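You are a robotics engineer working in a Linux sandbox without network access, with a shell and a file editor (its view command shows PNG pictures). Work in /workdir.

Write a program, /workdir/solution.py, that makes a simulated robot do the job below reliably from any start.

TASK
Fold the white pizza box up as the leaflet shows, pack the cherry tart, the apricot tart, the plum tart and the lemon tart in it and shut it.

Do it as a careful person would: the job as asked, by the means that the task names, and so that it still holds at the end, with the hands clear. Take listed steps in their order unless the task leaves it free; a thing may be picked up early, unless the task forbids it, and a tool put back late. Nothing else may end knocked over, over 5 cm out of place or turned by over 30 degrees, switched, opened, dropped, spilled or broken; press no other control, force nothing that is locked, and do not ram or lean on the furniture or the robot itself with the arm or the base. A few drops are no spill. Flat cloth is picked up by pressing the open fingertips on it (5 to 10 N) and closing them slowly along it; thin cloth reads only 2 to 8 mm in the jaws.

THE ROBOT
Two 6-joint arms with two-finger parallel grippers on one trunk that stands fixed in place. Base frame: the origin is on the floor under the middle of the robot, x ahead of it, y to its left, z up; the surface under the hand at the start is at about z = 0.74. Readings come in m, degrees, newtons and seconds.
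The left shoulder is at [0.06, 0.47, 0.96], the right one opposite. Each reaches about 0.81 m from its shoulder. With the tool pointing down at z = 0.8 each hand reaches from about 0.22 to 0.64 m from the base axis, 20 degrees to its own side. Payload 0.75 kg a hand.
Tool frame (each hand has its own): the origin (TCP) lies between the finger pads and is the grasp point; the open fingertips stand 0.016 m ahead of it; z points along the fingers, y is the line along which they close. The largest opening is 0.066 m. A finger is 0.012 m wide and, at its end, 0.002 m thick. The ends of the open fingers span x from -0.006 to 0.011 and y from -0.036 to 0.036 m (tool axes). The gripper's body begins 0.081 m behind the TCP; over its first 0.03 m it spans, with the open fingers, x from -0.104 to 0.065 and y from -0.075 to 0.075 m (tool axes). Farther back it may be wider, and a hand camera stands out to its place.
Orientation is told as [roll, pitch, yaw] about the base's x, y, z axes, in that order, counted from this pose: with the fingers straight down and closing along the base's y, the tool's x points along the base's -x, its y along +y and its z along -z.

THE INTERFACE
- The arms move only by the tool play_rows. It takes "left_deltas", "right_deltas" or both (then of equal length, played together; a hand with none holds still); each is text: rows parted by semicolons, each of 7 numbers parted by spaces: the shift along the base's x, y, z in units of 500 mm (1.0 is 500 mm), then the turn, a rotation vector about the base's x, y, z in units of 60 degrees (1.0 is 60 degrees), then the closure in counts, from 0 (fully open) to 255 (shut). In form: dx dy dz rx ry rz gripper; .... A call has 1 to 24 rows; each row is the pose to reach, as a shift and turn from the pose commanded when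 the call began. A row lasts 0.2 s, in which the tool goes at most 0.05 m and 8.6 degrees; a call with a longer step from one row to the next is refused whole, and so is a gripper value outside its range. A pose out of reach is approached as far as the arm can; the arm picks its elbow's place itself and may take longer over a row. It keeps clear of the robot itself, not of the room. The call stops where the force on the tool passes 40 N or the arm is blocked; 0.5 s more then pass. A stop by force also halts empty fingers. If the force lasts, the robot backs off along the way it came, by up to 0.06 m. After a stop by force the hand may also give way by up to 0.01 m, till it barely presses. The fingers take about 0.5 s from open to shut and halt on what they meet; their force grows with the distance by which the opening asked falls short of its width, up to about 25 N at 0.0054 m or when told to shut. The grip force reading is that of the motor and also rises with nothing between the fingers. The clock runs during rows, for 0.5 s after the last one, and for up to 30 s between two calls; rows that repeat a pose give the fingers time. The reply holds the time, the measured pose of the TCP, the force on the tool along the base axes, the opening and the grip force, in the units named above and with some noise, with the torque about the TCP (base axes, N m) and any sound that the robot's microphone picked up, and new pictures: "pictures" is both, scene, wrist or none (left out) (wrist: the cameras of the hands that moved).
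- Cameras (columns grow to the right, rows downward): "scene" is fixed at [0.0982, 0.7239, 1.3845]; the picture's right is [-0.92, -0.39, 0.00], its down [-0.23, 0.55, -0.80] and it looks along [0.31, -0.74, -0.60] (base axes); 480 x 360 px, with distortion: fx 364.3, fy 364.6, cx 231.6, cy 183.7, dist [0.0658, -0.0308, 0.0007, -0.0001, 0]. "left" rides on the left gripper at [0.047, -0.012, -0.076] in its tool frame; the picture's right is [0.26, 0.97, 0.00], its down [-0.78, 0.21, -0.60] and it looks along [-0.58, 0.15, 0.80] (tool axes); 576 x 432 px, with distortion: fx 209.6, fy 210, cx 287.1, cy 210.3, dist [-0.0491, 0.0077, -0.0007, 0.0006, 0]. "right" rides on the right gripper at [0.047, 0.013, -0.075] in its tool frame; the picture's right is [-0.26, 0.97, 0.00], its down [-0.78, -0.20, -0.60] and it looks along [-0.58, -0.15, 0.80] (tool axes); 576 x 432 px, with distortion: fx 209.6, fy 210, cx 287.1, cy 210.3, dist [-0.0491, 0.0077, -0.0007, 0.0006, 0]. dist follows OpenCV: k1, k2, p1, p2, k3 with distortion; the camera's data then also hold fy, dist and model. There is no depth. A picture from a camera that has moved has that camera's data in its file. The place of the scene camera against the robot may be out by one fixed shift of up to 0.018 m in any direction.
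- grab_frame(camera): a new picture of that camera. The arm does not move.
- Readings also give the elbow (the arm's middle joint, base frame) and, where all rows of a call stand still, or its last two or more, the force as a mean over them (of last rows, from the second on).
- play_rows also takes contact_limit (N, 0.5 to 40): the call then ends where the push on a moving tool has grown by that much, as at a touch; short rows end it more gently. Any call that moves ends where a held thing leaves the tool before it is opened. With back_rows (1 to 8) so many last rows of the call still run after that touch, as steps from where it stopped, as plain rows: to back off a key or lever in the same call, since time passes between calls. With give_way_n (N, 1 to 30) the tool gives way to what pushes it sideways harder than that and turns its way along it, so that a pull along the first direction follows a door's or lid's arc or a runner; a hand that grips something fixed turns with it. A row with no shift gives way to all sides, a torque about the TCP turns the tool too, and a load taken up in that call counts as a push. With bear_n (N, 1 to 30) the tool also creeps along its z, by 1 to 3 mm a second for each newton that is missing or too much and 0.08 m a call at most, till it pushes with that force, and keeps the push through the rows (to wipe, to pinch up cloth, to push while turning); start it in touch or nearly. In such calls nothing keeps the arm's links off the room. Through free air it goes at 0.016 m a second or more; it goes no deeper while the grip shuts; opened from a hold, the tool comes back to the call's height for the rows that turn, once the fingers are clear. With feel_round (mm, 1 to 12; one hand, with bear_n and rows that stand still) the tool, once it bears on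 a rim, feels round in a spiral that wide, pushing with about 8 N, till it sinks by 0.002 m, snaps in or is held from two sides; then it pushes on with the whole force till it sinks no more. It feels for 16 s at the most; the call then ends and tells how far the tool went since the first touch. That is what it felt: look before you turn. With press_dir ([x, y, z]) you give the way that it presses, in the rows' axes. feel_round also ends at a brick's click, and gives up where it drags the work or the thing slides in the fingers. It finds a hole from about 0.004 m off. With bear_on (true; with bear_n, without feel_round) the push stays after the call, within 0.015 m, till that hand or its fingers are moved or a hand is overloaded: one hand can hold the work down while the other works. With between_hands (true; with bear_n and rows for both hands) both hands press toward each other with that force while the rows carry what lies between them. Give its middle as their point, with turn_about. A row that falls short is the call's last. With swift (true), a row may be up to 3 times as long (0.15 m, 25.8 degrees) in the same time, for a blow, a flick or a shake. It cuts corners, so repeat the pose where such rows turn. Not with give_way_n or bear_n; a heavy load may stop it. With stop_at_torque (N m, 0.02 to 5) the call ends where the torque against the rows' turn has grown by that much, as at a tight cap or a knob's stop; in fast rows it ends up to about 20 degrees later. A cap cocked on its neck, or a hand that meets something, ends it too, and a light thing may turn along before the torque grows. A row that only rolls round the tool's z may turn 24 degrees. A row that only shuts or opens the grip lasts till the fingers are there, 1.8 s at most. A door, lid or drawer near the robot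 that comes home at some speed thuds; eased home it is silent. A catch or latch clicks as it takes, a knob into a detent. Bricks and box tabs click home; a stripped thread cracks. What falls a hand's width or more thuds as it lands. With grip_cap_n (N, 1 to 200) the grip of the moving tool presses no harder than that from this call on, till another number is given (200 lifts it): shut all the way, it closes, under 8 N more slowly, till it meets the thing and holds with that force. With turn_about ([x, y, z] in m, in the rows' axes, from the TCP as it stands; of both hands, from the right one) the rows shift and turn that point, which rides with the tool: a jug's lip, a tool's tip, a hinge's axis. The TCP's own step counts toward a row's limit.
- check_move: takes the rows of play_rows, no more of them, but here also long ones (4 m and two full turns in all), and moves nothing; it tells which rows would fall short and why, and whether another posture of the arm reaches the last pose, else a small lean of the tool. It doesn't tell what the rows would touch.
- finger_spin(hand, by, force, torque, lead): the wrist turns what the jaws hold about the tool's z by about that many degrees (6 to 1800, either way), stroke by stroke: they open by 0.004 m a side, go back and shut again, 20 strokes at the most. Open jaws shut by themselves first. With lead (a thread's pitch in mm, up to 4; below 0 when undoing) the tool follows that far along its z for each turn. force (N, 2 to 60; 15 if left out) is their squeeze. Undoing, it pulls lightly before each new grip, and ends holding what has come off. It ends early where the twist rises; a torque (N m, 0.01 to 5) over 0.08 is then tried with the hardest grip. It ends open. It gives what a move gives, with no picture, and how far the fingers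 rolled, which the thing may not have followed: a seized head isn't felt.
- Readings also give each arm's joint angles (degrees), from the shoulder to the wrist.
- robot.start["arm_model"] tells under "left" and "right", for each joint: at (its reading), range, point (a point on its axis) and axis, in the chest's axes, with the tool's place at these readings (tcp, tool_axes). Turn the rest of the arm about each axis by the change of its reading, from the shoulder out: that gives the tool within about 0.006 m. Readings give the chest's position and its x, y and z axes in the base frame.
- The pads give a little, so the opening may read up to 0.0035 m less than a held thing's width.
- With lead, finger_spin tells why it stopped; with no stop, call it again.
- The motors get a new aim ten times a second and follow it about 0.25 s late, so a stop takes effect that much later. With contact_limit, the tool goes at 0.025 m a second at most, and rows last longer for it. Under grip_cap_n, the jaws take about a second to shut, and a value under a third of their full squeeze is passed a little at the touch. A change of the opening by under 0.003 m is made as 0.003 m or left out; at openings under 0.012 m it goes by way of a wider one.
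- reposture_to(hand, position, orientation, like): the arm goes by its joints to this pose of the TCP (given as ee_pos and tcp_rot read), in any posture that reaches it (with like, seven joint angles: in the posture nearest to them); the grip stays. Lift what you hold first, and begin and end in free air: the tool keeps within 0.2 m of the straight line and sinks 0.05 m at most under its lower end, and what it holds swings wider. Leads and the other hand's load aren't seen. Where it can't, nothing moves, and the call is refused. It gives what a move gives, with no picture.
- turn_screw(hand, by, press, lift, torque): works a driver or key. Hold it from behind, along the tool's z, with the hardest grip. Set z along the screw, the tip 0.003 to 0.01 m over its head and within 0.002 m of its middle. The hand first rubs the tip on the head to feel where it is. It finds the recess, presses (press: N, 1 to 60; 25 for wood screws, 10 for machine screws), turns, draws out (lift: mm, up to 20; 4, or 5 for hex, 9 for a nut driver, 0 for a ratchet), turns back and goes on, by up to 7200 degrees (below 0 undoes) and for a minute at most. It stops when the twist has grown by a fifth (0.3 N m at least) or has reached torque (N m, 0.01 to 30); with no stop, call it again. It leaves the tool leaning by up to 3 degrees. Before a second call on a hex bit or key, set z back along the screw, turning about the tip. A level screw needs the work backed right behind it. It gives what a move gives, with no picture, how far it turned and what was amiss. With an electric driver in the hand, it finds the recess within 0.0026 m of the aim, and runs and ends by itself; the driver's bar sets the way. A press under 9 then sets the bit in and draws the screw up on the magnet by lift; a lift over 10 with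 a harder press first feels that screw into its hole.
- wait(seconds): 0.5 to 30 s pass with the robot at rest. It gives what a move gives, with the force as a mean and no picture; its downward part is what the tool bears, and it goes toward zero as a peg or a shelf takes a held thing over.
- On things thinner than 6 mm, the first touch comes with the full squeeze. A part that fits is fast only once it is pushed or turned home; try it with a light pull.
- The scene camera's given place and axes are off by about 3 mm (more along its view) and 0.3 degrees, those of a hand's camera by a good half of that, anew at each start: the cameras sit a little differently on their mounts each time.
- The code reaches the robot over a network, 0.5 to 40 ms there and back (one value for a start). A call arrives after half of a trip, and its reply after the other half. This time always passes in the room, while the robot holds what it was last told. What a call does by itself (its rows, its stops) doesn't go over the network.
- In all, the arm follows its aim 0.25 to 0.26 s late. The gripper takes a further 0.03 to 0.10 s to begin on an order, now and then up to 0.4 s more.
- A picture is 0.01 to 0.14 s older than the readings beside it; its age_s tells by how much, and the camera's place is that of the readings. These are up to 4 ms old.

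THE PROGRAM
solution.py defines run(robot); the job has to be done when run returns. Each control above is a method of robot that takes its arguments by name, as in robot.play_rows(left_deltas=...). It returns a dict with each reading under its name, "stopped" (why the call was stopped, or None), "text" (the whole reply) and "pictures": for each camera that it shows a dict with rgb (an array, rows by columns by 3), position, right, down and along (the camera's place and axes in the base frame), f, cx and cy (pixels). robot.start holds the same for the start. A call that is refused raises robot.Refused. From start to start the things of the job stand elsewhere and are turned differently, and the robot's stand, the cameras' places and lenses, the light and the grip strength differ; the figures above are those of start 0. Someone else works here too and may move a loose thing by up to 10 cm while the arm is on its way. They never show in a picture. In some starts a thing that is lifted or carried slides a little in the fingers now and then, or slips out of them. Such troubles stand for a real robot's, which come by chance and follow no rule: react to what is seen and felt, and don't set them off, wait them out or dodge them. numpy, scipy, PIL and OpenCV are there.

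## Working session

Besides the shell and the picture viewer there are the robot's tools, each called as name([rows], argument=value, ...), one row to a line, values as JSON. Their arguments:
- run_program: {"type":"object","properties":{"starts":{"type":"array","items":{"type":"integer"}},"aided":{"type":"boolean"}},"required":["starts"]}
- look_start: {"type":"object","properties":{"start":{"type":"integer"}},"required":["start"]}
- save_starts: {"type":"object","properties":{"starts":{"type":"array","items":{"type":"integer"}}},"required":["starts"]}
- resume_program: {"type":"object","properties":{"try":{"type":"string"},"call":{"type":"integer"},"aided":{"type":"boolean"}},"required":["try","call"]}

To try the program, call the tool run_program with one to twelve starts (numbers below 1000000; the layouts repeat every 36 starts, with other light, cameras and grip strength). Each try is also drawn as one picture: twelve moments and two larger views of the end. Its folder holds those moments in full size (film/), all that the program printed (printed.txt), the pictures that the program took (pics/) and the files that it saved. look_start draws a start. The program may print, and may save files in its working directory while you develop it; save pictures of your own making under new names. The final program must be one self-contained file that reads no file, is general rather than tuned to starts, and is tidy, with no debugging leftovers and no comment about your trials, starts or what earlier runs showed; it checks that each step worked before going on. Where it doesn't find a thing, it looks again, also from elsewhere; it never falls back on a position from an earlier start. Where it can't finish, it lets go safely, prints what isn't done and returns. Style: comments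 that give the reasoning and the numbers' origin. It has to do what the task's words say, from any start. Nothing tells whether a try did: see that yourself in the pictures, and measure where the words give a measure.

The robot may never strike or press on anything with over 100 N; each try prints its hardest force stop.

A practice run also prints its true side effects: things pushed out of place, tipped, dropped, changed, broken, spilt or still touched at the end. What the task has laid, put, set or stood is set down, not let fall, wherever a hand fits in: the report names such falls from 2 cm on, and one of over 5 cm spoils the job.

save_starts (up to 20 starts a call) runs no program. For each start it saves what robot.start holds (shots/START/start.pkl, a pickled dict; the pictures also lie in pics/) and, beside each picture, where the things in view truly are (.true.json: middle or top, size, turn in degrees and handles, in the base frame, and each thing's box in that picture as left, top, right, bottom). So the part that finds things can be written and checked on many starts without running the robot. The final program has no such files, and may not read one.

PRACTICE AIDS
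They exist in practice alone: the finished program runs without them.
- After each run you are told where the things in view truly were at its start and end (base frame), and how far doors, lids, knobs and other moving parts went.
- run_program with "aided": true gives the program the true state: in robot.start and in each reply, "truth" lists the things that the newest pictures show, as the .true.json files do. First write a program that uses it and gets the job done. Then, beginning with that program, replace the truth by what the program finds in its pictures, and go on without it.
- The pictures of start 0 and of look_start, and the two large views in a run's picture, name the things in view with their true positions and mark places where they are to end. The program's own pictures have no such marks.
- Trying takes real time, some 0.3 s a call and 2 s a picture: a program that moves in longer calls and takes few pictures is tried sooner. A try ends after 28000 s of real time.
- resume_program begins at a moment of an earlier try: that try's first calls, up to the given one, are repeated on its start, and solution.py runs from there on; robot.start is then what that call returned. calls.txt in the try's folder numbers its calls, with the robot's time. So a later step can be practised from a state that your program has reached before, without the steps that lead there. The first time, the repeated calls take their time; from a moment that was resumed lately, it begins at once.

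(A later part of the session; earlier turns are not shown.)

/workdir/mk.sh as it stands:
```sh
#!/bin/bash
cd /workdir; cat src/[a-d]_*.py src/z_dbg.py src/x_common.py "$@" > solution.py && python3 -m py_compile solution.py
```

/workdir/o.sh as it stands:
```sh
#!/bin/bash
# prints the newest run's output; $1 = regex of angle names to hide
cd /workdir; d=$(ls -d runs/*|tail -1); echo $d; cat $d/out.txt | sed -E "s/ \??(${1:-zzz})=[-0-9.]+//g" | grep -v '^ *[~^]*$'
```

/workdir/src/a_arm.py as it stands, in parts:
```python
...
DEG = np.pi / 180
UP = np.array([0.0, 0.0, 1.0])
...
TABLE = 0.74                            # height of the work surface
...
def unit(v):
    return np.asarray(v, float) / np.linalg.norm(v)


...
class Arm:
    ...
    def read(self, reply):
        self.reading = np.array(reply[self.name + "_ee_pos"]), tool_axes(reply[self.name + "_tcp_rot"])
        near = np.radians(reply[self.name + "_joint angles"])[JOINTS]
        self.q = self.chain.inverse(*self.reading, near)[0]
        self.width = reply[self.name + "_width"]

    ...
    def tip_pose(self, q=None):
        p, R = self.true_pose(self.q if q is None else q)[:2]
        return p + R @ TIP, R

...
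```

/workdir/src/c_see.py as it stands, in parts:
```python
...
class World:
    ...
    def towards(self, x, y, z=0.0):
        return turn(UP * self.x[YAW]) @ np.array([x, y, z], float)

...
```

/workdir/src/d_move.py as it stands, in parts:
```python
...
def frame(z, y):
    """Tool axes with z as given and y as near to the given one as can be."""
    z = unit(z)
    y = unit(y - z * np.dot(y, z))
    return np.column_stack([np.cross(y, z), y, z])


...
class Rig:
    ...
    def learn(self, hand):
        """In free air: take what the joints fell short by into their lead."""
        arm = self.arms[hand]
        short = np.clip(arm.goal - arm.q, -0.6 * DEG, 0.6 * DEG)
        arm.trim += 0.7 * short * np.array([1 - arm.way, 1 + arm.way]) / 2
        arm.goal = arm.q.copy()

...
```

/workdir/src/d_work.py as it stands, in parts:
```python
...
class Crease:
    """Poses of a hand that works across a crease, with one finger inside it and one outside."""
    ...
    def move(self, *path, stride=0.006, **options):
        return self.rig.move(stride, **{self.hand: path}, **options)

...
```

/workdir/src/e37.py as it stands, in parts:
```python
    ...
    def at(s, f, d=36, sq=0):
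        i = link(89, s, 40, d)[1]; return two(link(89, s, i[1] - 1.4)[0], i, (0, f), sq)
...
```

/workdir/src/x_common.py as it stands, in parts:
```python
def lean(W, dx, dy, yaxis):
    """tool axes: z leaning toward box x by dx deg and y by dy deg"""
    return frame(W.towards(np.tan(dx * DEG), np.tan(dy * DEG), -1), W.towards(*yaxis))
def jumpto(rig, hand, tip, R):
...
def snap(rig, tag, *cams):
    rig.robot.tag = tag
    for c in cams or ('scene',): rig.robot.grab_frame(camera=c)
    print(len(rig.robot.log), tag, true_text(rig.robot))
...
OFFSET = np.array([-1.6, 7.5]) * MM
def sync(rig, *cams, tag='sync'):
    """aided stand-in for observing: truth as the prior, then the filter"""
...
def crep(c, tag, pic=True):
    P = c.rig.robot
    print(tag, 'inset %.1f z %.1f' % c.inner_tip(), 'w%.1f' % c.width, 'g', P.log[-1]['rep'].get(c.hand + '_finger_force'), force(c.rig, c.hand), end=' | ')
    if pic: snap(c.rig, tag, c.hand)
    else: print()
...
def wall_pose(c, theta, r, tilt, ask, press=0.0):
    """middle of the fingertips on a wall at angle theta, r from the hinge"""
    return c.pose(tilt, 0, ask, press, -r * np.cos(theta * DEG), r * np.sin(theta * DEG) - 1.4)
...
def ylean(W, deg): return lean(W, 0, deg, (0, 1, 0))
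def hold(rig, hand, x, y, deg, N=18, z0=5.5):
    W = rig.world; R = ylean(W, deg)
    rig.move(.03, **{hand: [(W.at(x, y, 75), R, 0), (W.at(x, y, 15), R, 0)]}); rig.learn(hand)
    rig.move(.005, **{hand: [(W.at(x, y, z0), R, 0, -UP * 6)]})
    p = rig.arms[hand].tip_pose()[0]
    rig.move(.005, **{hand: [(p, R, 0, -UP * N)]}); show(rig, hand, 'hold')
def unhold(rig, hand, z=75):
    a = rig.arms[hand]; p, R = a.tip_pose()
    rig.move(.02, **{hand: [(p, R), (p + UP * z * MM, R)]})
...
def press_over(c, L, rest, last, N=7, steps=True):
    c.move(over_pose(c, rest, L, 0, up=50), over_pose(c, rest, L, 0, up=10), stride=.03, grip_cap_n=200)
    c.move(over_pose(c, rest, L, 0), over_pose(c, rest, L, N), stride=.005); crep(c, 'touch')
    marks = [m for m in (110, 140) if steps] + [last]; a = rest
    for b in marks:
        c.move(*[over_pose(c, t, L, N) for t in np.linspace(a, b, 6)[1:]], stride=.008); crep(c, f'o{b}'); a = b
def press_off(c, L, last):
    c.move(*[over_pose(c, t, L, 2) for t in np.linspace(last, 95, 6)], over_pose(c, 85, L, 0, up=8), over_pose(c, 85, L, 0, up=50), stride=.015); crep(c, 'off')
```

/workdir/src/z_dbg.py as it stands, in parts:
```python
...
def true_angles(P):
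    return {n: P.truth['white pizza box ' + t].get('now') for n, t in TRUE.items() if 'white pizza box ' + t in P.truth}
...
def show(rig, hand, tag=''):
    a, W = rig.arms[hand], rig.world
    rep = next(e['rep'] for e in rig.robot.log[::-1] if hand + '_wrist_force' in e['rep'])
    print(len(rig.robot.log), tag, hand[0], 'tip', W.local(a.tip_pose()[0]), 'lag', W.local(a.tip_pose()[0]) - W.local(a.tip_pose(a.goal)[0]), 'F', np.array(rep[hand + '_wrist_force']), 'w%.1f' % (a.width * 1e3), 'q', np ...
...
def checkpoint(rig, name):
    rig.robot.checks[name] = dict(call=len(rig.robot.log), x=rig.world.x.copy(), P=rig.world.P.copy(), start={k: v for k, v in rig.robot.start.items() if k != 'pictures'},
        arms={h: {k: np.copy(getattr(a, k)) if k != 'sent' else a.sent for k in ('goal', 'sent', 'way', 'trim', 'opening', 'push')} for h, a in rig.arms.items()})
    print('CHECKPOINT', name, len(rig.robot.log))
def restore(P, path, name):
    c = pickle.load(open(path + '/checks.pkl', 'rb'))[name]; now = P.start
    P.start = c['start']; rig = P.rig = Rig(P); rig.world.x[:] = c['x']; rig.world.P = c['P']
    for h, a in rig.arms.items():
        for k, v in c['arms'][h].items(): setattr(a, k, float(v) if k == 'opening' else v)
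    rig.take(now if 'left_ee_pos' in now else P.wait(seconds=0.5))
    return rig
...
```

resume_program(try="073_start8", call=501, aided=true)

```text
start 8: the program ran to its end; ended at 665 s after 44 calls; force stops 0; side effects: tart box is still touched; picture: runs/074_start8/film.png
truly, at the start (base frame, m): white pizza box middle [0.41, -0.125, 0.741], turned -2.0 degrees; cherry tart middle [0.361, 0.388, 0.751], turned -47.0 degrees; white pizza box inside top [0.41, -0.123, 0.743], turned -2.0 degrees; apricot tart middle [0.45, -0.415, 0.751], turned 57.0 degrees; plum tart middle [0.538, 0.393, 0.751], turned 169.0 degrees; lemon tart middle [0.56, -0.455, 0.751], turned -56.0 degrees; white pizza box inner wall middle [0.403, -0.3, 0.741], turned to 0.0 degrees (shut 90.0, open 0.0); white pizza box wall top middle [0.404, -0.273, 0.741], turned to -0.0 degrees (shut 90.0, open 0.0); white pizza box front wall middle [0.405, -0.246, 0.741], turned to -0.0 degrees (shut 90.0, open 0.0); white pizza box right front ear middle [0.52, -0.252, 0.741], turned to -0.0 degrees (shut 90.0, open 0.0); white pizza box left front ear middle [0.289, -0.243, 0.741], turned to -0.0 degrees (shut 90.0, open 0.0); white pizza box left back ear middle [0.299, -0.001, 0.741], turned to 0.0 degrees (shut 90.0, open 0.0); white pizza box left lid wing middle [0.313, 0.118, 0.741], turned to 0.0 degrees (shut 90.0, open 0.0); white pizza box back wall middle [0.414, -0.004, 0.741], turned to -0.0 degrees (shut 90.0, open 0.0); white pizza box lid middle [0.418, 0.111, 0.741], turned to 0.0 degrees (shut 90.0, open 0.0); white pizza box right side middle [0.525, -0.129, 0.741], turned to 0.0 degrees (shut 90.0, open 0.0)
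truly, at the end (base frame, m): white pizza box middle [0.412, -0.138, 0.741], turned -3.0 degrees; cherry tart middle [0.361, 0.388, 0.751], turned -47.0 degrees; white pizza box inside top [0.412, -0.136, 0.743], turned -3.0 degrees; apricot tart middle [0.451, -0.415, 0.751], turned 57.0 degrees; plum tart middle [0.538, 0.393, 0.751], turned 169.0 degrees; lemon tart middle [0.56, -0.455, 0.751], turned -56.0 degrees; white pizza box back wall middle [0.419, -0.017, 0.741], turned to 0.0 degrees (shut 90.0, open 0.0); white pizza box left back ear middle [0.353, -0.043, 0.766], turned to 93.3 degrees (shut 90.0, open 0.0); white pizza box right back ear middle [0.482, -0.048, 0.766], turned to 89.7 degrees (shut 90.0, open 0.0); white pizza box right side middle [0.504, -0.143, 0.766], turned to 89.5 degrees (shut 90.0, open 0.0); white pizza box left side middle [0.32, -0.133, 0.766], turned to 89.6 degrees (shut 90.0, open 0.0); white pizza box lid flap middle [0.432, 0.206, 0.752], turned to 33.4 degrees (shut 90.0, open 0.0); white pizza box lid middle [0.425, 0.098, 0.741], turned to -0.0 degrees (shut 90.0, open 0.0); white pizza box right lid wing middle [0.513, 0.096, 0.76], turned to 87.9 degrees (shut 90.0, open 0.0); white pizza box left lid wing middle [0.338, 0.106, 0.76], turned to 87.4 degrees (shut 90.0, open 0.0); pizza box leaflet middle [0.753, -0.059, 0.873], turned -103.0 degrees
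truly, parts that move: white pizza box inner wall turns from 90 (shut) to 0 (open) degrees: 0 at the start, 0 to 86.4 on the way, 86.4 at the end; white pizza box wall top turns from 90 (shut) to 0 (open) degrees: -0 at the start, -0 to 92.8 on the way, 92.7 at the end; white pizza box front wall turns from 90 (shut) to 0 (open) degrees: -0 at the start, -0 to 89.4 on the way, 89.4 at the end; white pizza box right front ear turns from 90 (shut) to 0 (open) degrees: -0 at the start, -0 to 89.6 on the way, 89.6 at the end; white pizza box left front ear turns from 90 (shut) to 0 (open) degrees: -0 at the start, -0 to -0 on the way, -0 at the end; white pizza box left back ear turns from 90 (shut) to 0 (open) degrees: 0 at the start, 0 to 93.7 on the way, 93.3 at the end; white pizza box left lid wing turns from 90 (shut) to 0 (open) degrees: 0 at the start, 0 to 159.1 on the way, 87.4 at the end; white pizza box back wall turns from 90 (shut) to 0 (open) degrees: -0 at the start, -0 to 0.1 on the way, 0 at the end
```

```bash
cd /workdir; ./o.sh 'front|top|inner|fe.|be.|side.'
```

```text
runs/074_start8
2 sync q0.81 off [-1.5  5.9] yaw-2.7 box(413.0 -55.0 742.0 y-3.0 t0.0) flap=0.9 wing+=88.1 wing-=87.5
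pinch inset 3.4 z 5.8 w42.2 g 11.6 [ 5.3 -0.5 18.9] | 
a13 inset 3.4 z 6.1 w41.5 g 12.1 [-1.7  2.5 18.9] | 
a22 inset -0.5 z 6.3 w37.2 g 14.4 [ 1.3  3.1 17.6] | 
a28 inset -0.5 z 6.5 w36.9 g 18.4 [-7.5  5.4 16.9] | 
a52 inset 0.3 z 7.3 w36.6 g 16.8 [ 1.2 -2.2 17.4] | 11 a52 box(413.0 -56.0 742.0 y-3.0 t0.0) flap=56.3 wing+=88.0 wing-=87.5
open inset 3.8 z 5.8 w44.3 g 0.0 [-3.7  1.8 18.6] | 14 open box(412.0 -57.0 742.0 y-3.0 t0.0) flap=25.1 wing+=88.0 wing-=87.5
pinch inset 3.3 z 5.8 w36.3 g 12.2 [ 1.6 -1.3 18.5] | 
b52 inset 2.2 z 12.3 w26.7 g 14.0 [-8.7  4.2 18.7] | 17 b52 box(413.0 -57.0 742.0 y-3.0 t0.0) flap=83.9 wing+=88.0 wing-=87.4
open inset 5.8 z 5.7 w40.0 g 0.1 [ 3.6 -1.9 24.5] | 20 open box(413.0 -60.0 742.0 y-3.0 t0.0) flap=40.5 wing+=88.0 wing-=87.4
deep inset 3.0 z 5.6 w2.2 g 18.6 [-3.5  2.2 15. ] | 22 deep box(414.0 -57.0 742.0 y-3.0 t0.0) flap=85.6 wing+=88.0 wing-=87.4
t48 inset 4.1 z 6.0 w2.2 g 30.8 [-2.8  1.9 12.5] | 24 t48 box(415.0 -58.0 742.0 y-3.0 t0.0) flap=129.9 wing+=88.0 wing-=87.4
released inset -9.2 z 72.7 w23.9 g 0.0 [ 6.6 -2.4 -1.4] | 26 released box(414.0 -61.0 742.0 y-3.0 t0.0) flap=67.9 wing+=88.0 ?wing-=87.4
27 sync q0.48 off [-2.3  5.6] yaw-3.9 box(414.0 -61.0 742.0 y-3.0 t0.0) flap=67.9 wing+=88.0 ?wing-=87.4
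CHECKPOINT flap70 27
touch inset -28.3 z 26.0 w0.0 g 24.6 [ 7.1 -4.4  0. ] | 30 touch box(414.0 -72.0 742.0 y-3.0 t0.0) flap=48.9 wing+=88.0 wing-=87.4
o110 inset -1.3 z 28.3 w0.0 g 23.8 [0.1 1.  1.8] | 32 o110 box(413.0 -96.0 742.0 y-3.0 t0.0) flap=53.8 wing+=88.0 ?wing-=87.4
o140 inset 15.7 z 16.6 w0.0 g 24.0 [-8.9  9.3  0.9] | 34 o140 box(411.0 -124.0 741.0 y-3.0 t0.0) flap=30.3 wing+=87.9 ?wing-=87.4
o176 inset 22.7 z 3.6 w0.0 g 24.2 [-4.8  4.7  6.5] | 36 o176 box(412.0 -136.0 742.0 y-3.0 t0.0) flap=10.1 wing+=87.9 wing-=87.4
off inset -14.8 z 88.1 w0.0 g 23.5 [ 0.1 -1.2 -3.5] | 38 off box(412.0 -138.0 741.0 y-3.0 t0.0) flap=33.3 wing+=87.9 ?wing-=87.4
39 sync q1.00 off [-1.3  6.4] yaw-3.0 box(412.0 -138.0 741.0 y-3.0 t0.0) flap=33.3 wing+=87.9 ?wing-=87.4
CHECKPOINT flap 39
42 hold r tip [-0.6 59.2  6.8] lag [-0.7 -0.5  0. ] F [3.9 2.2 5.2] w0.0 q [40. 41. 98. 55. 28. -9.]
44 held box(412.0 -138.0 741.0 y-3.0 t0.0) flap=33.4 wing+=87.9 ?wing-=87.4
CHECKPOINT held 44
```

```bash
cd /workdir
cat > src/e51.py <<'E'
def experiment(P):
    rig = restore(P, '/workdir/runs/074_start8', 'flap70'); W = rig.world
    c = Crease(rig, 'left', (0, 327.4), (0, 1), 1); c.level = 5.8; r = 22
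    c.move(wall_pose(c, 68, r + 30, -15, 24), wall_pose(c, 68, r, -15, 24), *[wall_pose(c, 68, r, -15, 0)] * 3, stride=.01); crep(c, 'shallow')
    c.move(*[wall_pose(c, 85 + t, r, t, 0, 8) for t in range(0, 57, 8)], stride=.01); crep(c, 's56')
    c.move(*[wall_pose(c, 85 + t, r, t, 0, 8) for t in (45, 30, 15, 0)], wall_pose(c, 78, r, -7, 0, 0), stride=.012)
    c.move(*[wall_pose(c, 78, r, -7, 24)] * 2, wall_pose(c, 82, 75, -7, 24), stride=.015); crep(c, 'done')
    sync(rig, 'left'); checkpoint(rig, 'flap80')
    press_over(c, 40, true_angles(P)['flap'], 178, 9); press_off(c, 40, 178)
    sync(rig, 'left'); checkpoint(rig, 'flap')
E
./mk.sh src/e51.py
```

```text
(no output)
```

resume_program(try="074_start8", call=528, aided=true)

```text
start 8: the program ran to its end; ended at 674 s after 20 calls; force stops 0; side effects: none; picture: runs/075_start8/film.png
truly, at the start (base frame, m): white pizza box middle [0.41, -0.125, 0.741], turned -2.0 degrees; cherry tart middle [0.361, 0.388, 0.751], turned -47.0 degrees; white pizza box inside top [0.41, -0.123, 0.743], turned -2.0 degrees; apricot tart middle [0.45, -0.415, 0.751], turned 57.0 degrees; plum tart middle [0.538, 0.393, 0.751], turned 169.0 degrees; lemon tart middle [0.56, -0.455, 0.751], turned -56.0 degrees; white pizza box inner wall middle [0.403, -0.3, 0.741], turned to 0.0 degrees (shut 90.0, open 0.0); white pizza box wall top middle [0.404, -0.273, 0.741], turned to -0.0 degrees (shut 90.0, open 0.0); white pizza box front wall middle [0.405, -0.246, 0.741], turned to -0.0 degrees (shut 90.0, open 0.0); white pizza box right front ear middle [0.52, -0.252, 0.741], turned to -0.0 degrees (shut 90.0, open 0.0); white pizza box left front ear middle [0.289, -0.243, 0.741], turned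 to -0.0 degrees (shut 90.0, open 0.0); white pizza box left back ear middle [0.299, -0.001, 0.741], turned to 0.0 degrees (shut 90.0, open 0.0); white pizza box left lid wing middle [0.313, 0.118, 0.741], turned to 0.0 degrees (shut 90.0, open 0.0); white pizza box back wall middle [0.414, -0.004, 0.741], turned to -0.0 degrees (shut 90.0, open 0.0); white pizza box lid middle [0.418, 0.111, 0.741], turned to 0.0 degrees (shut 90.0, open 0.0); white pizza box right side middle [0.525, -0.129, 0.741], turned to 0.0 degrees (shut 90.0, open 0.0)
truly, at the end (base frame, m): white pizza box middle [0.411, -0.071, 0.741], turned -4.0 degrees; cherry tart middle [0.361, 0.388, 0.751], turned -47.0 degrees; white pizza box inside top [0.411, -0.07, 0.743], turned -4.0 degrees; apricot tart middle [0.451, -0.415, 0.751], turned 57.0 degrees; plum tart middle [0.538, 0.393, 0.751], turned 169.0 degrees; lemon tart middle [0.56, -0.455, 0.751], turned -56.0 degrees; white pizza box lid flap middle [0.433, 0.255, 0.761], turned to 92.6 degrees (shut 90.0, open 0.0); white pizza box wall top middle [0.405, -0.165, 0.789], turned to 92.7 degrees (shut 90.0, open 0.0); white pizza box inner wall middle [0.405, -0.161, 0.766], turned to 86.4 degrees (shut 90.0, open 0.0); white pizza box front wall middle [0.404, -0.168, 0.766], turned to 89.4 degrees (shut 90.0, open 0.0); white pizza box right side middle [0.502, -0.077, 0.766], turned to 89.5 degrees (shut 90.0, open 0.0); white pizza box left side middle [0.319, -0.065, 0.766], turned to 89.5 degrees (shut 90.0, open 0.0); white pizza box lid middle [0.427, 0.164, 0.741], turned to 0.0 degrees (shut 90.0, open 0.0); white pizza box right back ear middle [0.482, 0.018, 0.766], turned to 89.7 degrees (shut 90.0, open 0.0); white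 pizza box left back ear middle [0.352, 0.025, 0.766], turned to 93.3 degrees (shut 90.0, open 0.0); white pizza box right lid wing middle [0.514, 0.162, 0.76], turned to 87.9 degrees (shut 90.0, open 0.0)
truly, parts that move: white pizza box inner wall turns from 90 (shut) to 0 (open) degrees: 0 at the start, 0 to 86.4 on the way, 86.4 at the end; white pizza box wall top turns from 90 (shut) to 0 (open) degrees: -0 at the start, -0 to 92.8 on the way, 92.7 at the end; white pizza box front wall turns from 90 (shut) to 0 (open) degrees: -0 at the start, -0 to 89.4 on the way, 89.4 at the end; white pizza box right front ear turns from 90 (shut) to 0 (open) degrees: -0 at the start, -0 to -0 on the way, -0 at the end; white pizza box left front ear turns from 90 (shut) to 0 (open) degrees: -0 at the start, -0 to 89.6 on the way, 89.6 at the end; white pizza box left back ear turns from 90 (shut) to 0 (open) degrees: 0 at the start, 0 to 93.6 on the way, 93.3 at the end; white pizza box left lid wing turns from 90 (shut) to 0 (open) degrees: 0 at the start, 0 to 87.5 on the way, 87.4 at the end; white pizza box back wall turns from 90 (shut) to 0 (open) degrees: -0 at the start, -0 to -0 on the way, -0 at the end
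```

```bash
cd /workdir; ./o.sh 'front|top|inner|fe.|be.|side.|wing.'
```

```text
runs/075_start8
shallow inset -5.5 z 27.4 w1.9 g 30.9 [-2.   0.5  5.7] | 2 shallow box(414.0 -61.0 741.0 y-3.0 t0.0) flap=73.9
s56 inset 19.9 z 17.1 w1.9 g 31.2 [-8.4  8.   6. ] | 4 s56 box(412.0 -61.0 742.0 y-4.0 t0.0) flap=146.2
done inset 1.7 z 79.2 w23.9 g 0.0 [-3.9  1.4 -3.8] | 7 done box(411.0 -60.0 741.0 y-4.0 t0.0) flap=77.3
8 sync q0.30 off [-2.6  5.5] yaw-4.4 box(411.0 -60.0 741.0 y-4.0 t0.0) flap=77.3
CHECKPOINT flap80 8
touch inset -22.3 z 35.2 w0.0 g 24.9 [-10.    8.3   7. ] | 11 touch box(411.0 -60.0 742.0 y-4.0 t0.0) flap=75.8
o110 inset 2.8 z 32.4 w0.0 g 24.2 [-4.6  5.1  2.4] | 13 o110 box(411.0 -60.0 741.0 y-4.0 t0.0) flap=115.1
o140 inset 15.4 z 19.2 w0.0 g 24.5 [-2.6  2.9  1.3] | 15 o140 box(411.0 -60.0 741.0 y-4.0 t0.0) flap=143.1
o178 inset 20.7 z 9.0 w0.0 g 24.8 [-2.6  3.3 12.7] | 17 o178 box(411.0 -61.0 742.0 y-4.0 t0.0) flap=172.0
off inset -12.9 z 87.1 w0.0 g 24.4 [ 7.9 -6.6 -1.8] | 19 off box(411.0 -71.0 741.0 y-4.0 t0.0) flap=92.6
20 sync q0.87 off [-1.5  5.7] yaw-4.0 box(411.0 -71.0 741.0 y-4.0 t0.0) flap=92.6
CHECKPOINT flap 20
```

```bash
cd /workdir
cat > src/e52.py <<'E'
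def experiment(P):
    rig = restore(P, '/workdir/runs/075_start8', 'flap'); W = rig.world
    hold(rig, 'right', 0, 40, 35, 10)
    def up(b, ask=0):
        u = np.array([np.cos(b * DEG), np.sin(b * DEG)]); y, z = np.array([96.6, 4]) + 230 * u + 18 * np.array([-u[1], u[0]])
        return (W.at(0, y, z), ylean(W, min(b * .6, 40)), ask)
    p = up(0, .024); rig.move(.02, left=[(p[0] + UP * .05,) + p[1:], p, up(0), up(0), up(0)], grip_cap_n=200); snap(rig, 'grip', 'left')
    for a, b in ((5, 30), (35, 70)):
        rig.move(.02, left=[up(v) for v in np.arange(a, b + 1, 5)]); snap(rig, 'lift', 'left', 'scene')
    rig.move(.02, left=[up(v) for v in np.arange(65, 19, -5)])
    p = up(20, .03); rig.move(.02, left=[p, p, (p[0] - p[1][:, 2] * .06,) + p[1:]]); snap(rig, 'free', 'left', 'scene')
    checkpoint(rig, 'lifted')
    def one(b, r=205): return (W.at(0, 96.6 + r * np.cos(b * DEG) + 3 * np.sin(b * DEG), 4 + r * np.sin(b * DEG)), ylean(W, -np.interp(b, [60, 90], [55, 35])), 0)
    rig.move(.03, left=[(W.at(0, 360, 200), ylean(W, -45), 0), (W.at(0, 360, 60), ylean(W, -55), 0), (W.at(0, 340, 40), ylean(W, -55), 0), one(10)]); snap(rig, 'behind', 'scene')
    rig.move(.02, left=[one(v) for v in range(15, 91, 5)]); snap(rig, 'up', 'scene', 'right')
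    checkpoint(rig, 'up')
    def two(f, a=150): return (W.at(0, 96.6 - a * np.cos(f * DEG) + 3 * np.sin(f * DEG), 52 + a * np.sin(f * DEG) + 3 * np.cos(f * DEG)), ylean(W, -35), 0)
    rig.move(.01, left=[two(v) for v in np.linspace(90, 65, 6)]); snap(rig, 'f65', 'right', 'scene')
    checkpoint(rig, 'f65')
    p, R = rig.arms['right'].tip_pose(); R = ylean(W, 35)
    rig.move(.02, right=[(p, R), (W.at(0, 10, 40), R), (W.at(0, -130, 75), R), (W.at(0, -130, 35), R), (W.at(0, -104, 35), R)]); snap(rig, 'out', 'right', 'scene')
    last = 65
    for f in (55, 45, 35, 25, 16):
        rig.move(.01, left=[two(v, np.interp(v, [45, 65], [110, 150])) for v in np.linspace(last, f, 4)[1:]]); last = f; snap(rig, 'f%d' % f, 'right', 'scene')
    checkpoint(rig, 'f16')
E
./mk.sh src/e52.py
```

```text
(no output)
```

resume_program(try="075_start8", call=548, aided=true)

```text
start 8: the program ran to its end; ended at 685 s after 8 calls; force stops 0; side effects: tart box is still touched; tart box flap is still touched; picture: runs/076_start8/film.png
truly, at the start (base frame, m): white pizza box middle [0.41, -0.125, 0.741], turned -2.0 degrees; cherry tart middle [0.361, 0.388, 0.751], turned -47.0 degrees; white pizza box inside top [0.41, -0.123, 0.743], turned -2.0 degrees; apricot tart middle [0.45, -0.415, 0.751], turned 57.0 degrees; plum tart middle [0.538, 0.393, 0.751], turned 169.0 degrees; lemon tart middle [0.56, -0.455, 0.751], turned -56.0 degrees; white pizza box inner wall middle [0.403, -0.3, 0.741], turned to 0.0 degrees (shut 90.0, open 0.0); white pizza box wall top middle [0.404, -0.273, 0.741], turned to -0.0 degrees (shut 90.0, open 0.0); white pizza box front wall middle [0.405, -0.246, 0.741], turned to -0.0 degrees (shut 90.0, open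 0.0); white pizza box right front ear middle [0.52, -0.252, 0.741], turned to -0.0 degrees (shut 90.0, open 0.0); white pizza box left front ear middle [0.289, -0.243, 0.741], turned to -0.0 degrees (shut 90.0, open 0.0); white pizza box left back ear middle [0.299, -0.001, 0.741], turned to 0.0 degrees (shut 90.0, open 0.0); white pizza box left lid wing middle [0.313, 0.118, 0.741], turned to 0.0 degrees (shut 90.0, open 0.0); white pizza box back wall middle [0.414, -0.004, 0.741], turned to -0.0 degrees (shut 90.0, open 0.0); white pizza box lid middle [0.418, 0.111, 0.741], turned to 0.0 degrees (shut 90.0, open 0.0); white pizza box right side middle [0.525, -0.129, 0.741], turned to 0.0 degrees (shut 90.0, open 0.0)
truly, at the end (base frame, m): white pizza box middle [0.412, -0.07, 0.741], turned -4.0 degrees; cherry tart middle [0.361, 0.388, 0.751], turned -47.0 degrees; white pizza box inside top [0.412, -0.068, 0.743], turned -4.0 degrees; plum tart middle [0.538, 0.393, 0.751], turned 169.0 degrees; lemon tart middle [0.56, -0.455, 0.751], turned -56.0 degrees; white pizza box lid flap middle [0.431, 0.218, 0.875], turned to 75.2 degrees (shut 90.0, open 0.0); white pizza box left back ear middle [0.353, 0.026, 0.766], turned to 93.3 degrees (shut 90.0, open 0.0); white pizza box back wall middle [0.42, 0.049, 0.748], turned to 15.6 degrees (shut 90.0, open 0.0); white pizza box right back ear middle [0.482, 0.019, 0.766], turned to 89.7 degrees (shut 90.0, open 0.0); white pizza box right side middle [0.503, -0.076, 0.766], turned to 89.5 degrees (shut 90.0, open 0.0); white pizza box left side middle [0.32, -0.064, 0.766], turned to 89.5 degrees (shut 90.0, open 0.0); white pizza box lid middle [0.426, 0.148, 0.805], turned to 18.2 degrees (shut 90.0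, open 0.0); white pizza box inner wall middle [0.406, -0.16, 0.766], turned to 86.4 degrees (shut 90.0, open 0.0); white pizza box wall top middle [0.405, -0.163, 0.789], turned to 92.7 degrees (shut 90.0, open 0.0); white pizza box right lid wing middle [0.513, 0.135, 0.823], turned to 87.9 degrees (shut 90.0, open 0.0); white pizza box left lid wing middle [0.338, 0.146, 0.823], turned to 87.4 degrees (shut 90.0, open 0.0)
truly, parts that move: white pizza box inner wall turns from 90 (shut) to 0 (open) degrees: 0 at the start, 0 to 86.4 on the way, 86.4 at the end; white pizza box wall top turns from 90 (shut) to 0 (open) degrees: -0 at the start, -0 to 92.7 on the way, 92.7 at the end; white pizza box front wall turns from 90 (shut) to 0 (open) degrees: -0 at the start, -0 to 89.4 on the way, 89.4 at the end; white pizza box right front ear turns from 90 (shut) to 0 (open) degrees: -0 at the start, -0 to -0 on the way, -0 at the end; white pizza box left front ear turns from 90 (shut) to 0 (open) degrees: -0 at the start, -0 to 89.6 on the way, 89.6 at the end; white pizza box left back ear turns from 90 (shut) to 0 (open) degrees: 0 at the start, 0 to 93.3 on the way, 93.3 at the end; white pizza box left lid wing turns from 90 (shut) to 0 (open) degrees: 0 at the start, 0 to 87.4 on the way, 87.4 at the end; white pizza box back wall turns from 90 (shut) to 0 (open) degrees: -0 at the start, -0 to 15.6 on the way, 15.6 at the end
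```

```bash
cd /workdir; ./o.sh 'front|top|inner|fe.|be.|side.'
```

```text
runs/076_start8
3 hold r tip [-0.6 39.2  7. ] lag [-0.2 -0.2  0. ] F [-4.3 -3.6  8.2] w0.0 q [45. 45. 90. 48. 27.  4.]
5 grip box(412.0 -70.0 741.0 y-4.0 t0.0) flap=90.5 wing+=87.9
8 lift box(412.0 -70.0 741.0 y-4.0 t0.0) back=15.6 lid=18.2 flap=75.2 wing+=87.9
Traceback (most recent call last):
  File "solution.py", line 781, in run
    try: experiment(P)
  File "solution.py", line 969, in experiment
    rig.move(.02, left=[up(v) for v in np.arange(a, b + 1, 5)]); snap(rig, 'lift', 'left', 'scene')
  File "solution.py", line 671, in move
    return self.play({hand: self.track(hand, path, stride) for hand, path in paths.items() if path}, **options)
  File "solution.py", line 664, in track
    raise Halted("a pose is out of reach")
<run_path>.Halted: a pose is out of reach
```

```bash
cd /workdir; python3 - <<'E'
s=open('src/e52.py').read()
a=s.index("    def up(b"); b=s.index("    checkpoint(rig, 'lifted')")
s=s[:a]+'''    def up(b, ask=0):
        u = np.array([np.cos(b * DEG), np.sin(b * DEG)]); y, z = np.array([96.6, 4]) + 172 * u + 20 * np.array([-u[1], u[0]])
        return (W.at(-87.6, y, z), lean(W, 0, -10 + b * .3, (1, 0, 0)), ask)
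    p = up(0, .024); jumpto(rig, 'left', p[0] + UP * .09, p[1]); rig.move(.02, left=[(p[0] + UP * .05,) + p[1:], p, up(0), up(0), up(0), up(0)], grip_cap_n=12); snap(rig, 'grip', 'left')
    for a, b in ((5, 30), (35, 70)):
        rig.move(.02, left=[up(v) for v in np.arange(a, b + 1, 5)]); snap(rig, 'lift', 'left', 'scene')
    rig.move(.02, left=[up(v) for v in np.arange(65, 19, -5)])
    p = up(20, .024); rig.move(.02, left=[p, p, (p[0] - p[1][:, 2] * .08,) + p[1:]]); snap(rig, 'free', 'left', 'scene')
'''+s[b:]
open('src/e52.py','w').write(s)
E
./mk.sh src/e52.py
```

```text
(no output)
```

resume_program(try="075_start8", call=548, aided=true)

```text
start 8: the program ran to its end; ended at 721 s after 43 calls; force stops 0; side effects: none; picture: runs/077_start8/film.png
truly, at the start (base frame, m): white pizza box middle [0.41, -0.125, 0.741], turned -2.0 degrees; cherry tart middle [0.361, 0.388, 0.751], turned -47.0 degrees; white pizza box inside top [0.41, -0.123, 0.743], turned -2.0 degrees; apricot tart middle [0.45, -0.415, 0.751], turned 57.0 degrees; plum tart middle [0.538, 0.393, 0.751], turned 169.0 degrees; lemon tart middle [0.56, -0.455, 0.751], turned -56.0 degrees; white pizza box inner wall middle [0.403, -0.3, 0.741], turned to 0.0 degrees (shut 90.0, open 0.0); white pizza box wall top middle [0.404, -0.273, 0.741], turned to -0.0 degrees (shut 90.0, open 0.0); white pizza box front wall middle [0.405, -0.246, 0.741], turned to -0.0 degrees (shut 90.0, open 0.0); white pizza box right front ear middle [0.52, -0.252, 0.741], turned to -0.0 degrees (shut 90.0, open 0.0); white pizza box left front ear middle [0.289, -0.243, 0.741], turned to -0.0 degrees (shut 90.0, open 0.0); white pizza box left back ear middle [0.299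, -0.001, 0.741], turned to 0.0 degrees (shut 90.0, open 0.0); white pizza box left lid wing middle [0.313, 0.118, 0.741], turned to 0.0 degrees (shut 90.0, open 0.0); white pizza box back wall middle [0.414, -0.004, 0.741], turned to -0.0 degrees (shut 90.0, open 0.0); white pizza box lid middle [0.418, 0.111, 0.741], turned to 0.0 degrees (shut 90.0, open 0.0); white pizza box right side middle [0.525, -0.129, 0.741], turned to 0.0 degrees (shut 90.0, open 0.0)
truly, at the end (base frame, m): white pizza box middle [0.405, -0.303, 0.741], turned -2.0 degrees; cherry tart middle [0.361, 0.388, 0.751], turned -47.0 degrees; white pizza box inside top [0.405, -0.302, 0.743], turned -2.0 degrees; apricot tart middle [0.451, -0.431, 0.751], turned 54.0 degrees; plum tart middle [0.538, 0.393, 0.751], turned 169.0 degrees; lemon tart middle [0.56, -0.455, 0.751], turned -56.0 degrees; white pizza box back wall middle [0.409, -0.186, 0.754], turned to 32.0 degrees (shut 90.0, open 0.0); white pizza box lid middle [0.411, -0.115, 0.843], turned to 24.4 degrees (shut 90.0, open 0.0); white pizza box left back ear middle [0.343, -0.21, 0.766], turned to 92.9 degrees (shut 90.0, open 0.0); white pizza box right back ear middle [0.473, -0.212, 0.766], turned to 89.6 degrees (shut 90.0, open 0.0); white pizza box lid flap middle [0.412, -0.082, 0.93], turned to 92.4 degrees (shut 90.0, open 0.0); white pizza box right lid wing middle [0.498, -0.132, 0.856], turned to 87.9 degrees (shut 90.0, open 0.0); white pizza box left lid wing middle [0.323, -0.127, 0.856], turned to 87.5 degrees (shut 90.0, open 0.0); white pizza box left side middle [0.313, -0.3, 0.766], turned to 89.5 degrees (shut 90.0, open 0.0); white pizza box right side middle [0.497, -0.306, 0.766], turned to 89.5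 degrees (shut 90.0, open 0.0); white pizza box inner wall middle [0.402, -0.393, 0.766], turned to 86.5 degrees (shut 90.0, open 0.0)
truly, parts that move: white pizza box inner wall turns from 90 (shut) to 0 (open) degrees: 0 at the start, 0 to 86.5 on the way, 86.5 at the end; white pizza box wall top turns from 90 (shut) to 0 (open) degrees: -0 at the start, -0 to 92.7 on the way, 92.7 at the end; white pizza box front wall turns from 90 (shut) to 0 (open) degrees: -0 at the start, -0 to 89.4 on the way, 89.4 at the end; white pizza box right front ear turns from 90 (shut) to 0 (open) degrees: -0 at the start, -0 to -0 on the way, -0 at the end; white pizza box left front ear turns from 90 (shut) to 0 (open) degrees: -0 at the start, -0 to 89.6 on the way, 89.6 at the end; white pizza box left back ear turns from 90 (shut) to 0 (open) degrees: 0 at the start, 0 to 93.3 on the way, 92.9 at the end; white pizza box left lid wing turns from 90 (shut) to 0 (open) degrees: 0 at the start, 0 to 89.7 on the way, 87.5 at the end; white pizza box back wall turns from 90 (shut) to 0 (open) degrees: -0 at the start, -0 to 90.6 on the way, 32 at the end
```

```bash
cd /workdir; ./o.sh 'front|top|inner|fe.|be.|side.'
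```

```text
runs/077_start8
3 hold r tip [-0.3 39.5  7. ] lag [-0.1 -0.1  0. ] F [-2.9 -1.7  7.2] w0.0 q [45. 45. 90. 48. 27.  4.]
6 grip box(411.0 -70.0 741.0 y-3.0 t0.0) flap=92.6 ?wing+=87.9 wing-=88.4
9 lift box(411.0 -69.0 741.0 y-3.0 t0.0) back=25.4 lid=5.4 flap=92.6 ?wing+=87.9 wing-=88.7
12 lift box(412.0 -70.0 742.0 y-3.0 t0.0) back=71.2 lid=-5.8 flap=92.5 ?wing+=87.9 wing-=89.3
16 free box(412.0 -70.0 741.0 y-3.0 t0.0) back=19.3 ?lid=-5.8 flap=92.4 ?wing+=87.9 wing-=87.5
CHECKPOINT lifted 16
19 behind box(412.0 -70.0 741.0 y-3.0 t0.0) back=19.3 lid=-1.4 flap=92.4 wing+=87.9 ?wing-=87.5
22 up box(412.0 -70.0 741.0 y-3.0 t0.0) back=82.5 lid=9.2 flap=92.4 wing+=87.9 wing-=87.5
CHECKPOINT up 22
25 f65 box(412.0 -70.0 741.0 y-3.0 t0.0) back=90.6 lid=23.7 flap=92.4 wing+=87.9 wing-=87.5
CHECKPOINT f65 25
28 out box(407.0 -180.0 742.0 y-4.0 t0.0) back=66.7 lid=11.7 flap=92.4 wing+=87.9 wing-=87.5
31 f55 box(406.0 -188.0 741.0 y-4.0 t0.0) back=66.2 lid=11.9 flap=92.4 wing+=87.9 wing-=87.5
34 f45 box(406.0 -192.0 741.0 y-4.0 t0.0) back=64.2 lid=11.5 flap=92.4 wing+=87.9 wing-=87.5
37 f35 box(407.0 -201.0 741.0 y-4.0 t0.0) back=62.0 lid=16.1 flap=92.4 wing+=87.9 wing-=87.5
40 f25 box(406.0 -233.0 741.0 y-3.0 t0.0) back=36.9 lid=40.2 flap=92.4 wing+=87.9 wing-=87.5
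43 f16 box(405.0 -303.0 741.0 y-2.0 t0.0) back=32.0 lid=24.4 flap=92.4 wing+=87.9 wing-=87.5
CHECKPOINT f16 43
```

```bash
cd /workdir
cat > src/e53.py <<'E'
def experiment(P):
    rig = restore(P, '/workdir/runs/077_start8', 'f65'); W = rig.world
    def one(b, r=205): return (W.at(0, 96.6 + r * np.cos(b * DEG) + 3 * np.sin(b * DEG), 4 + r * np.sin(b * DEG)), ylean(W, -np.interp(b, [60, 90], [55, 35])), 0)
    rig.move(.02, left=[one(b) for b in (90, 75, 60, 45, 35)]); snap(rig, 'back', 'scene', 'right')
    unhold(rig, 'right', 120)
    rig.move(left=[(W.at(0, 340, 140), ylean(W, -55), 0), (W.at(0, 340, 240), ylean(W, -30), 0)])
    sync(rig, 'right', 'scene'); checkpoint(rig, 'open')
    for name, hand, slot, tilt in (('cherry', 'left', (35, 36), 25), ('apricot', 'right', (33, -30), 12), ('plum', 'left', (-33, 36), 25), ('lemon', 'right', (-33, -30), 12)):
        a = rig.arms[hand]; foot_ = a.chain.point[0]
        def axes(p):
            r = unit((p - foot_) * [1, 1, 0]); return frame(r * np.sin(tilt * DEG) - UP * np.cos(tilt * DEG), np.cross(UP, r))
        def spot(): return np.r_[np.array(P.truth[name + ' tart']['centre'][:2]) + OFFSET, TABLE + .010]
        p = spot(); jumpto(rig, hand, p + UP * .2, axes(p))
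        rig.move(**{hand: [(p + UP * .08, axes(p), .066)]}); rig.learn(hand); snap(rig, 'over', hand)
        p = spot(); R = axes(p); p = p + R[:, 2] * [1, 1, 0] * .008
        rig.move(.015, **{hand: [(p - R[:, 2] * .04, R, .066)]}); snap(rig, 'near', hand)
        rig.move(.01, **{hand: [(p, R, .066)]}); show(rig, hand, 'down'); snap(rig, 'down', hand); print(P.truth[name + ' tart'])
        rig.move(**{hand: [(p, R, 0)] * 6}, grip_cap_n=4); show(rig, hand, 'grip'); print('g', P.log[-1]['rep'][hand + '_finger_force'])
        goal = W.at(*slot, 10 + 2.8); R2 = axes(goal); goal = goal + R2[:, 2] * [1, 1, 0] * .008
        high = .25 if hand == 'left' else .1
        rig.move(.02, **{hand: [(p + UP * .03, R), (p + UP * high, R)]}); show(rig, hand, 'lifted'); snap(rig, 'lifted', hand)
        rig.move(.03, **{hand: [(goal + UP * high + (W.towards(0, .09) if hand == 'left' else 0), R2), (goal + UP * .07, R2)]}); rig.learn(hand); show(rig, hand, 'above'); snap(rig, 'above', hand, 'scene')
        rig.move(.008, **{hand: [(goal, R2, 0, -UP * 2)]}); show(rig, hand, 'set'); snap(rig, 'set', hand); print(P.truth[name + ' tart']['centre'])
        rig.move(.01, **{hand: [(goal, R2, .064)] * 3 + [(goal + UP * .06, R2, .064)]}); snap(rig, 'left', hand); print(P.truth[name + ' tart']['centre'])
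        rig.move(.03, **{hand: [(goal + UP * high + (W.towards(0, .09) if hand == 'left' else 0), R2), (p + UP * high, R)]})
        checkpoint(rig, name)
E
./mk.sh src/e53.py
```

```text
(no output)
```

resume_program(try="077_start8", call=573, aided=true)

```text
start 8: the program ran to its end; ended at 732 s after 16 calls; force stops 0; side effects: none; picture: runs/078_start8/film.png
truly, at the start (base frame, m): white pizza box middle [0.41, -0.125, 0.741], turned -2.0 degrees; cherry tart middle [0.361, 0.388, 0.751], turned -47.0 degrees; white pizza box inside top [0.41, -0.123, 0.743], turned -2.0 degrees; apricot tart middle [0.45, -0.415, 0.751], turned 57.0 degrees; plum tart middle [0.538, 0.393, 0.751], turned 169.0 degrees; lemon tart middle [0.56, -0.455, 0.751], turned -56.0 degrees; white pizza box inner wall middle [0.403, -0.3, 0.741], turned to 0.0 degrees (shut 90.0, open 0.0); white pizza box wall top middle [0.404, -0.273, 0.741], turned to -0.0 degrees (shut 90.0, open 0.0); white pizza box front wall middle [0.405, -0.246, 0.741], turned to -0.0 degrees (shut 90.0, open 0.0); white pizza box right front ear middle [0.52, -0.252, 0.741], turned to -0.0 degrees (shut 90.0, open 0.0); white pizza box left front ear middle [0.289, -0.243, 0.741], turned to -0.0 degrees (shut 90.0, open 0.0); white pizza box left back ear middle [0.299, -0.001, 0.741], turned to 0.0 degrees (shut 90.0, open 0.0); white pizza box left lid wing middle [0.313, 0.118, 0.741], turned to 0.0 degrees (shut 90.0, open 0.0); white pizza box back wall middle [0.414, -0.004, 0.741], turned to -0.0 degrees (shut 90.0, open 0.0); white pizza box lid middle [0.418, 0.111, 0.741], turned to 0.0 degrees (shut 90.0, open 0.0); white pizza box right side middle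 [0.525, -0.129, 0.741], turned to 0.0 degrees (shut 90.0, open 0.0)
truly, at the end (base frame, m): white pizza box middle [0.412, -0.07, 0.741], turned -3.0 degrees; cherry tart middle [0.338, 0.32, 0.751], turned -48.0 degrees; white pizza box inside top [0.412, -0.068, 0.743], turned -3.0 degrees; apricot tart middle [0.451, -0.415, 0.751], turned 57.0 degrees; plum tart middle [0.538, 0.393, 0.751], turned 169.0 degrees; lemon tart middle [0.56, -0.455, 0.751], turned -56.0 degrees; white pizza box left back ear middle [0.352, 0.025, 0.766], turned to 93.2 degrees (shut 90.0, open 0.0); white pizza box right back ear middle [0.482, 0.02, 0.766], turned to 90.1 degrees (shut 90.0, open 0.0); white pizza box left side middle [0.321, -0.065, 0.766], turned to 89.5 degrees (shut 90.0, open 0.0); white pizza box right side middle [0.504, -0.075, 0.766], turned to 89.5 degrees (shut 90.0, open 0.0); white pizza box back wall middle [0.418, 0.046, 0.756], turned to 36.1 degrees (shut 90.0, open 0.0); white pizza box wall top middle [0.407, -0.163, 0.789], turned to 92.7 degrees (shut 90.0, open 0.0); white pizza box inner wall middle [0.408, -0.16, 0.766], turned to 86.5 degrees (shut 90.0, open 0.0); white pizza box front wall middle [0.407, -0.167, 0.766], turned to 89.4 degrees (shut 90.0, open 0.0); white pizza box lid middle [0.423, 0.132, 0.832], turned to 6.8 degrees (shut 90.0, open 0.0); white pizza box left lid wing middle [0.334, 0.126, 0.848], turned to 87.5 degrees (shut 90.0, open 0.0)
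truly, parts that move: white pizza box inner wall turns from 90 (shut) to 0 (open) degrees: 0 at the start, 0 to 86.5 on the way, 86.5 at the end; white pizza box wall top turns from 90 (shut) to 0 (open) degrees: -0 at the start, -0 to 92.7 on the way, 92.7 at the end; white pizza box front wall turns from 90 (shut) to 0 (open) degrees: -0 at the start, -0 to 89.4 on the way, 89.4 at the end; white pizza box right front ear turns from 90 (shut) to 0 (open) degrees: -0 at the start, -0 to -0 on the way, -0 at the end; white pizza box left front ear turns from 90 (shut) to 0 (open) degrees: -0 at the start, -0 to -0 on the way, -0 at the end; white pizza box left back ear turns from 90 (shut) to 0 (open) degrees: 0 at the start, 0 to 93.3 on the way, 93.2 at the end; white pizza box left lid wing turns from 90 (shut) to 0 (open) degrees: 0 at the start, 0 to 89.7 on the way, 87.5 at the end; white pizza box back wall turns from 90 (shut) to 0 (open) degrees: -0 at the start, -0 to 90.6 on the way, 36.1 at the end
```

```bash
cd /workdir; ./o.sh 'front|top|inner|fe.|be.|side.|wing.|flap'
```

```text
runs/078_start8
3 back box(412.0 -70.0 741.0 y-3.0 t0.0) back=36.1 lid=6.8
7 sync q0.49 off [1.5 6.7] yaw-2.2 box(412.0 -70.0 741.0 y-3.0 t0.0) back=36.1 lid=6.8
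CHECKPOINT open 7
10 over box(412.0 -70.0 741.0 y-3.0 t0.0) back=36.1 lid=6.8
12 near box(412.0 -70.0 741.0 y-3.0 t0.0) back=36.1 lid=6.8
13 down l tip [-68.3 454.2  11.7] lag [-0.1 -1.5  1.7] F [ 0.7  0.6 -0.5] w66.0 q [ 12.  16. 147.   0.  -6.   6.]
14 down box(412.0 -70.0 741.0 y-3.0 t0.0) back=36.1 lid=6.8
{'name': 'cherry tart', 'centre': [0.338, 0.32, 0.751], 'size': [0.056, 0.056, 0.022], 'yaw': -48.0, 'tilt': 0, 'foot_top_z': [0.74, 0.762]}
15 grip l tip [-68.4 456.3  11.4] lag [-0.2  0.6  1.4] F [0.3 1.6 1.1] w0.0 q [ 12.  16. 147.   5.  -6.   2.]
g 24.1
16 TEXT left hand out of reach, approached as far as the arm can: row 2 (row 2: the arm can't take that pose from this posture; short by 0.017 m and 2.0 degrees)
Traceback (most recent call last):
  File "solution.py", line 781, in run
    try: experiment(P)
  File "solution.py", line 981, in experiment
    rig.move(.02, **{hand: [(p + UP * .03, R), (p + UP * high, R)]}); show(rig, hand, 'lifted'); snap(rig, 'lifted', hand)
  File "solution.py", line 671, in move
    return self.play({hand: self.track(hand, path, stride) for hand, path in paths.items() if path}, **options)
  File "solution.py", line 649, in play
    raise Halted(reply["stopped"] or "out of reach")
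<run_path>.Halted: out of reach
```

```bash
cd /workdir
python3 - <<'E'
s=open('src/e53.py').read()
a=s.index("    rig = restore"); b=s.index("    for name, hand")
s=s[:a]+"    rig = restore(P, '/workdir/runs/078_start8', 'open'); W = rig.world\n"+s[b:]
s=s.replace("(35, 36), 25)","(35, 36), 20)").replace("(-33, 36), 25)","(-33, 36), 15)")
a=s.index("        p = spot(); jumpto"); b=s.index("        rig.move(**{hand: [(p, R, 0)] * 6}")
s=s[:a]+'''        for attempt in range(3):
            p0 = spot(); jumpto(rig, hand, p0 + UP * .12, axes(p0))
            R = axes(p0); p = p0 + R[:, 2] * [1, 1, 0] * .008
            rig.move(.015, **{hand: [(p - R[:, 2] * .04, R, .066)]}); rig.learn(hand); snap(rig, 'near', hand)
            if np.linalg.norm(spot() - p0) > .003: print('moved'); continue
            rig.move(.01, **{hand: [(p, R, .066)]}); show(rig, hand, 'down'); snap(rig, 'down', hand)
            if np.linalg.norm(spot() - p0) < .006: break
            print('moved late')
'''+s[b:]
s=s.replace("rig.move(.02, **{hand: [(p + UP * .03, R), (p + UP * high, R)]});","rig.move(.02, **{hand: [(p + UP * .03, R)]}); jumpto(rig, hand, p + UP * high, R);").replace("high = .25","high = .22")
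open('src/e54.py','w').write(s)
E
./mk.sh src/e54.py
```

```text
(no output)
```

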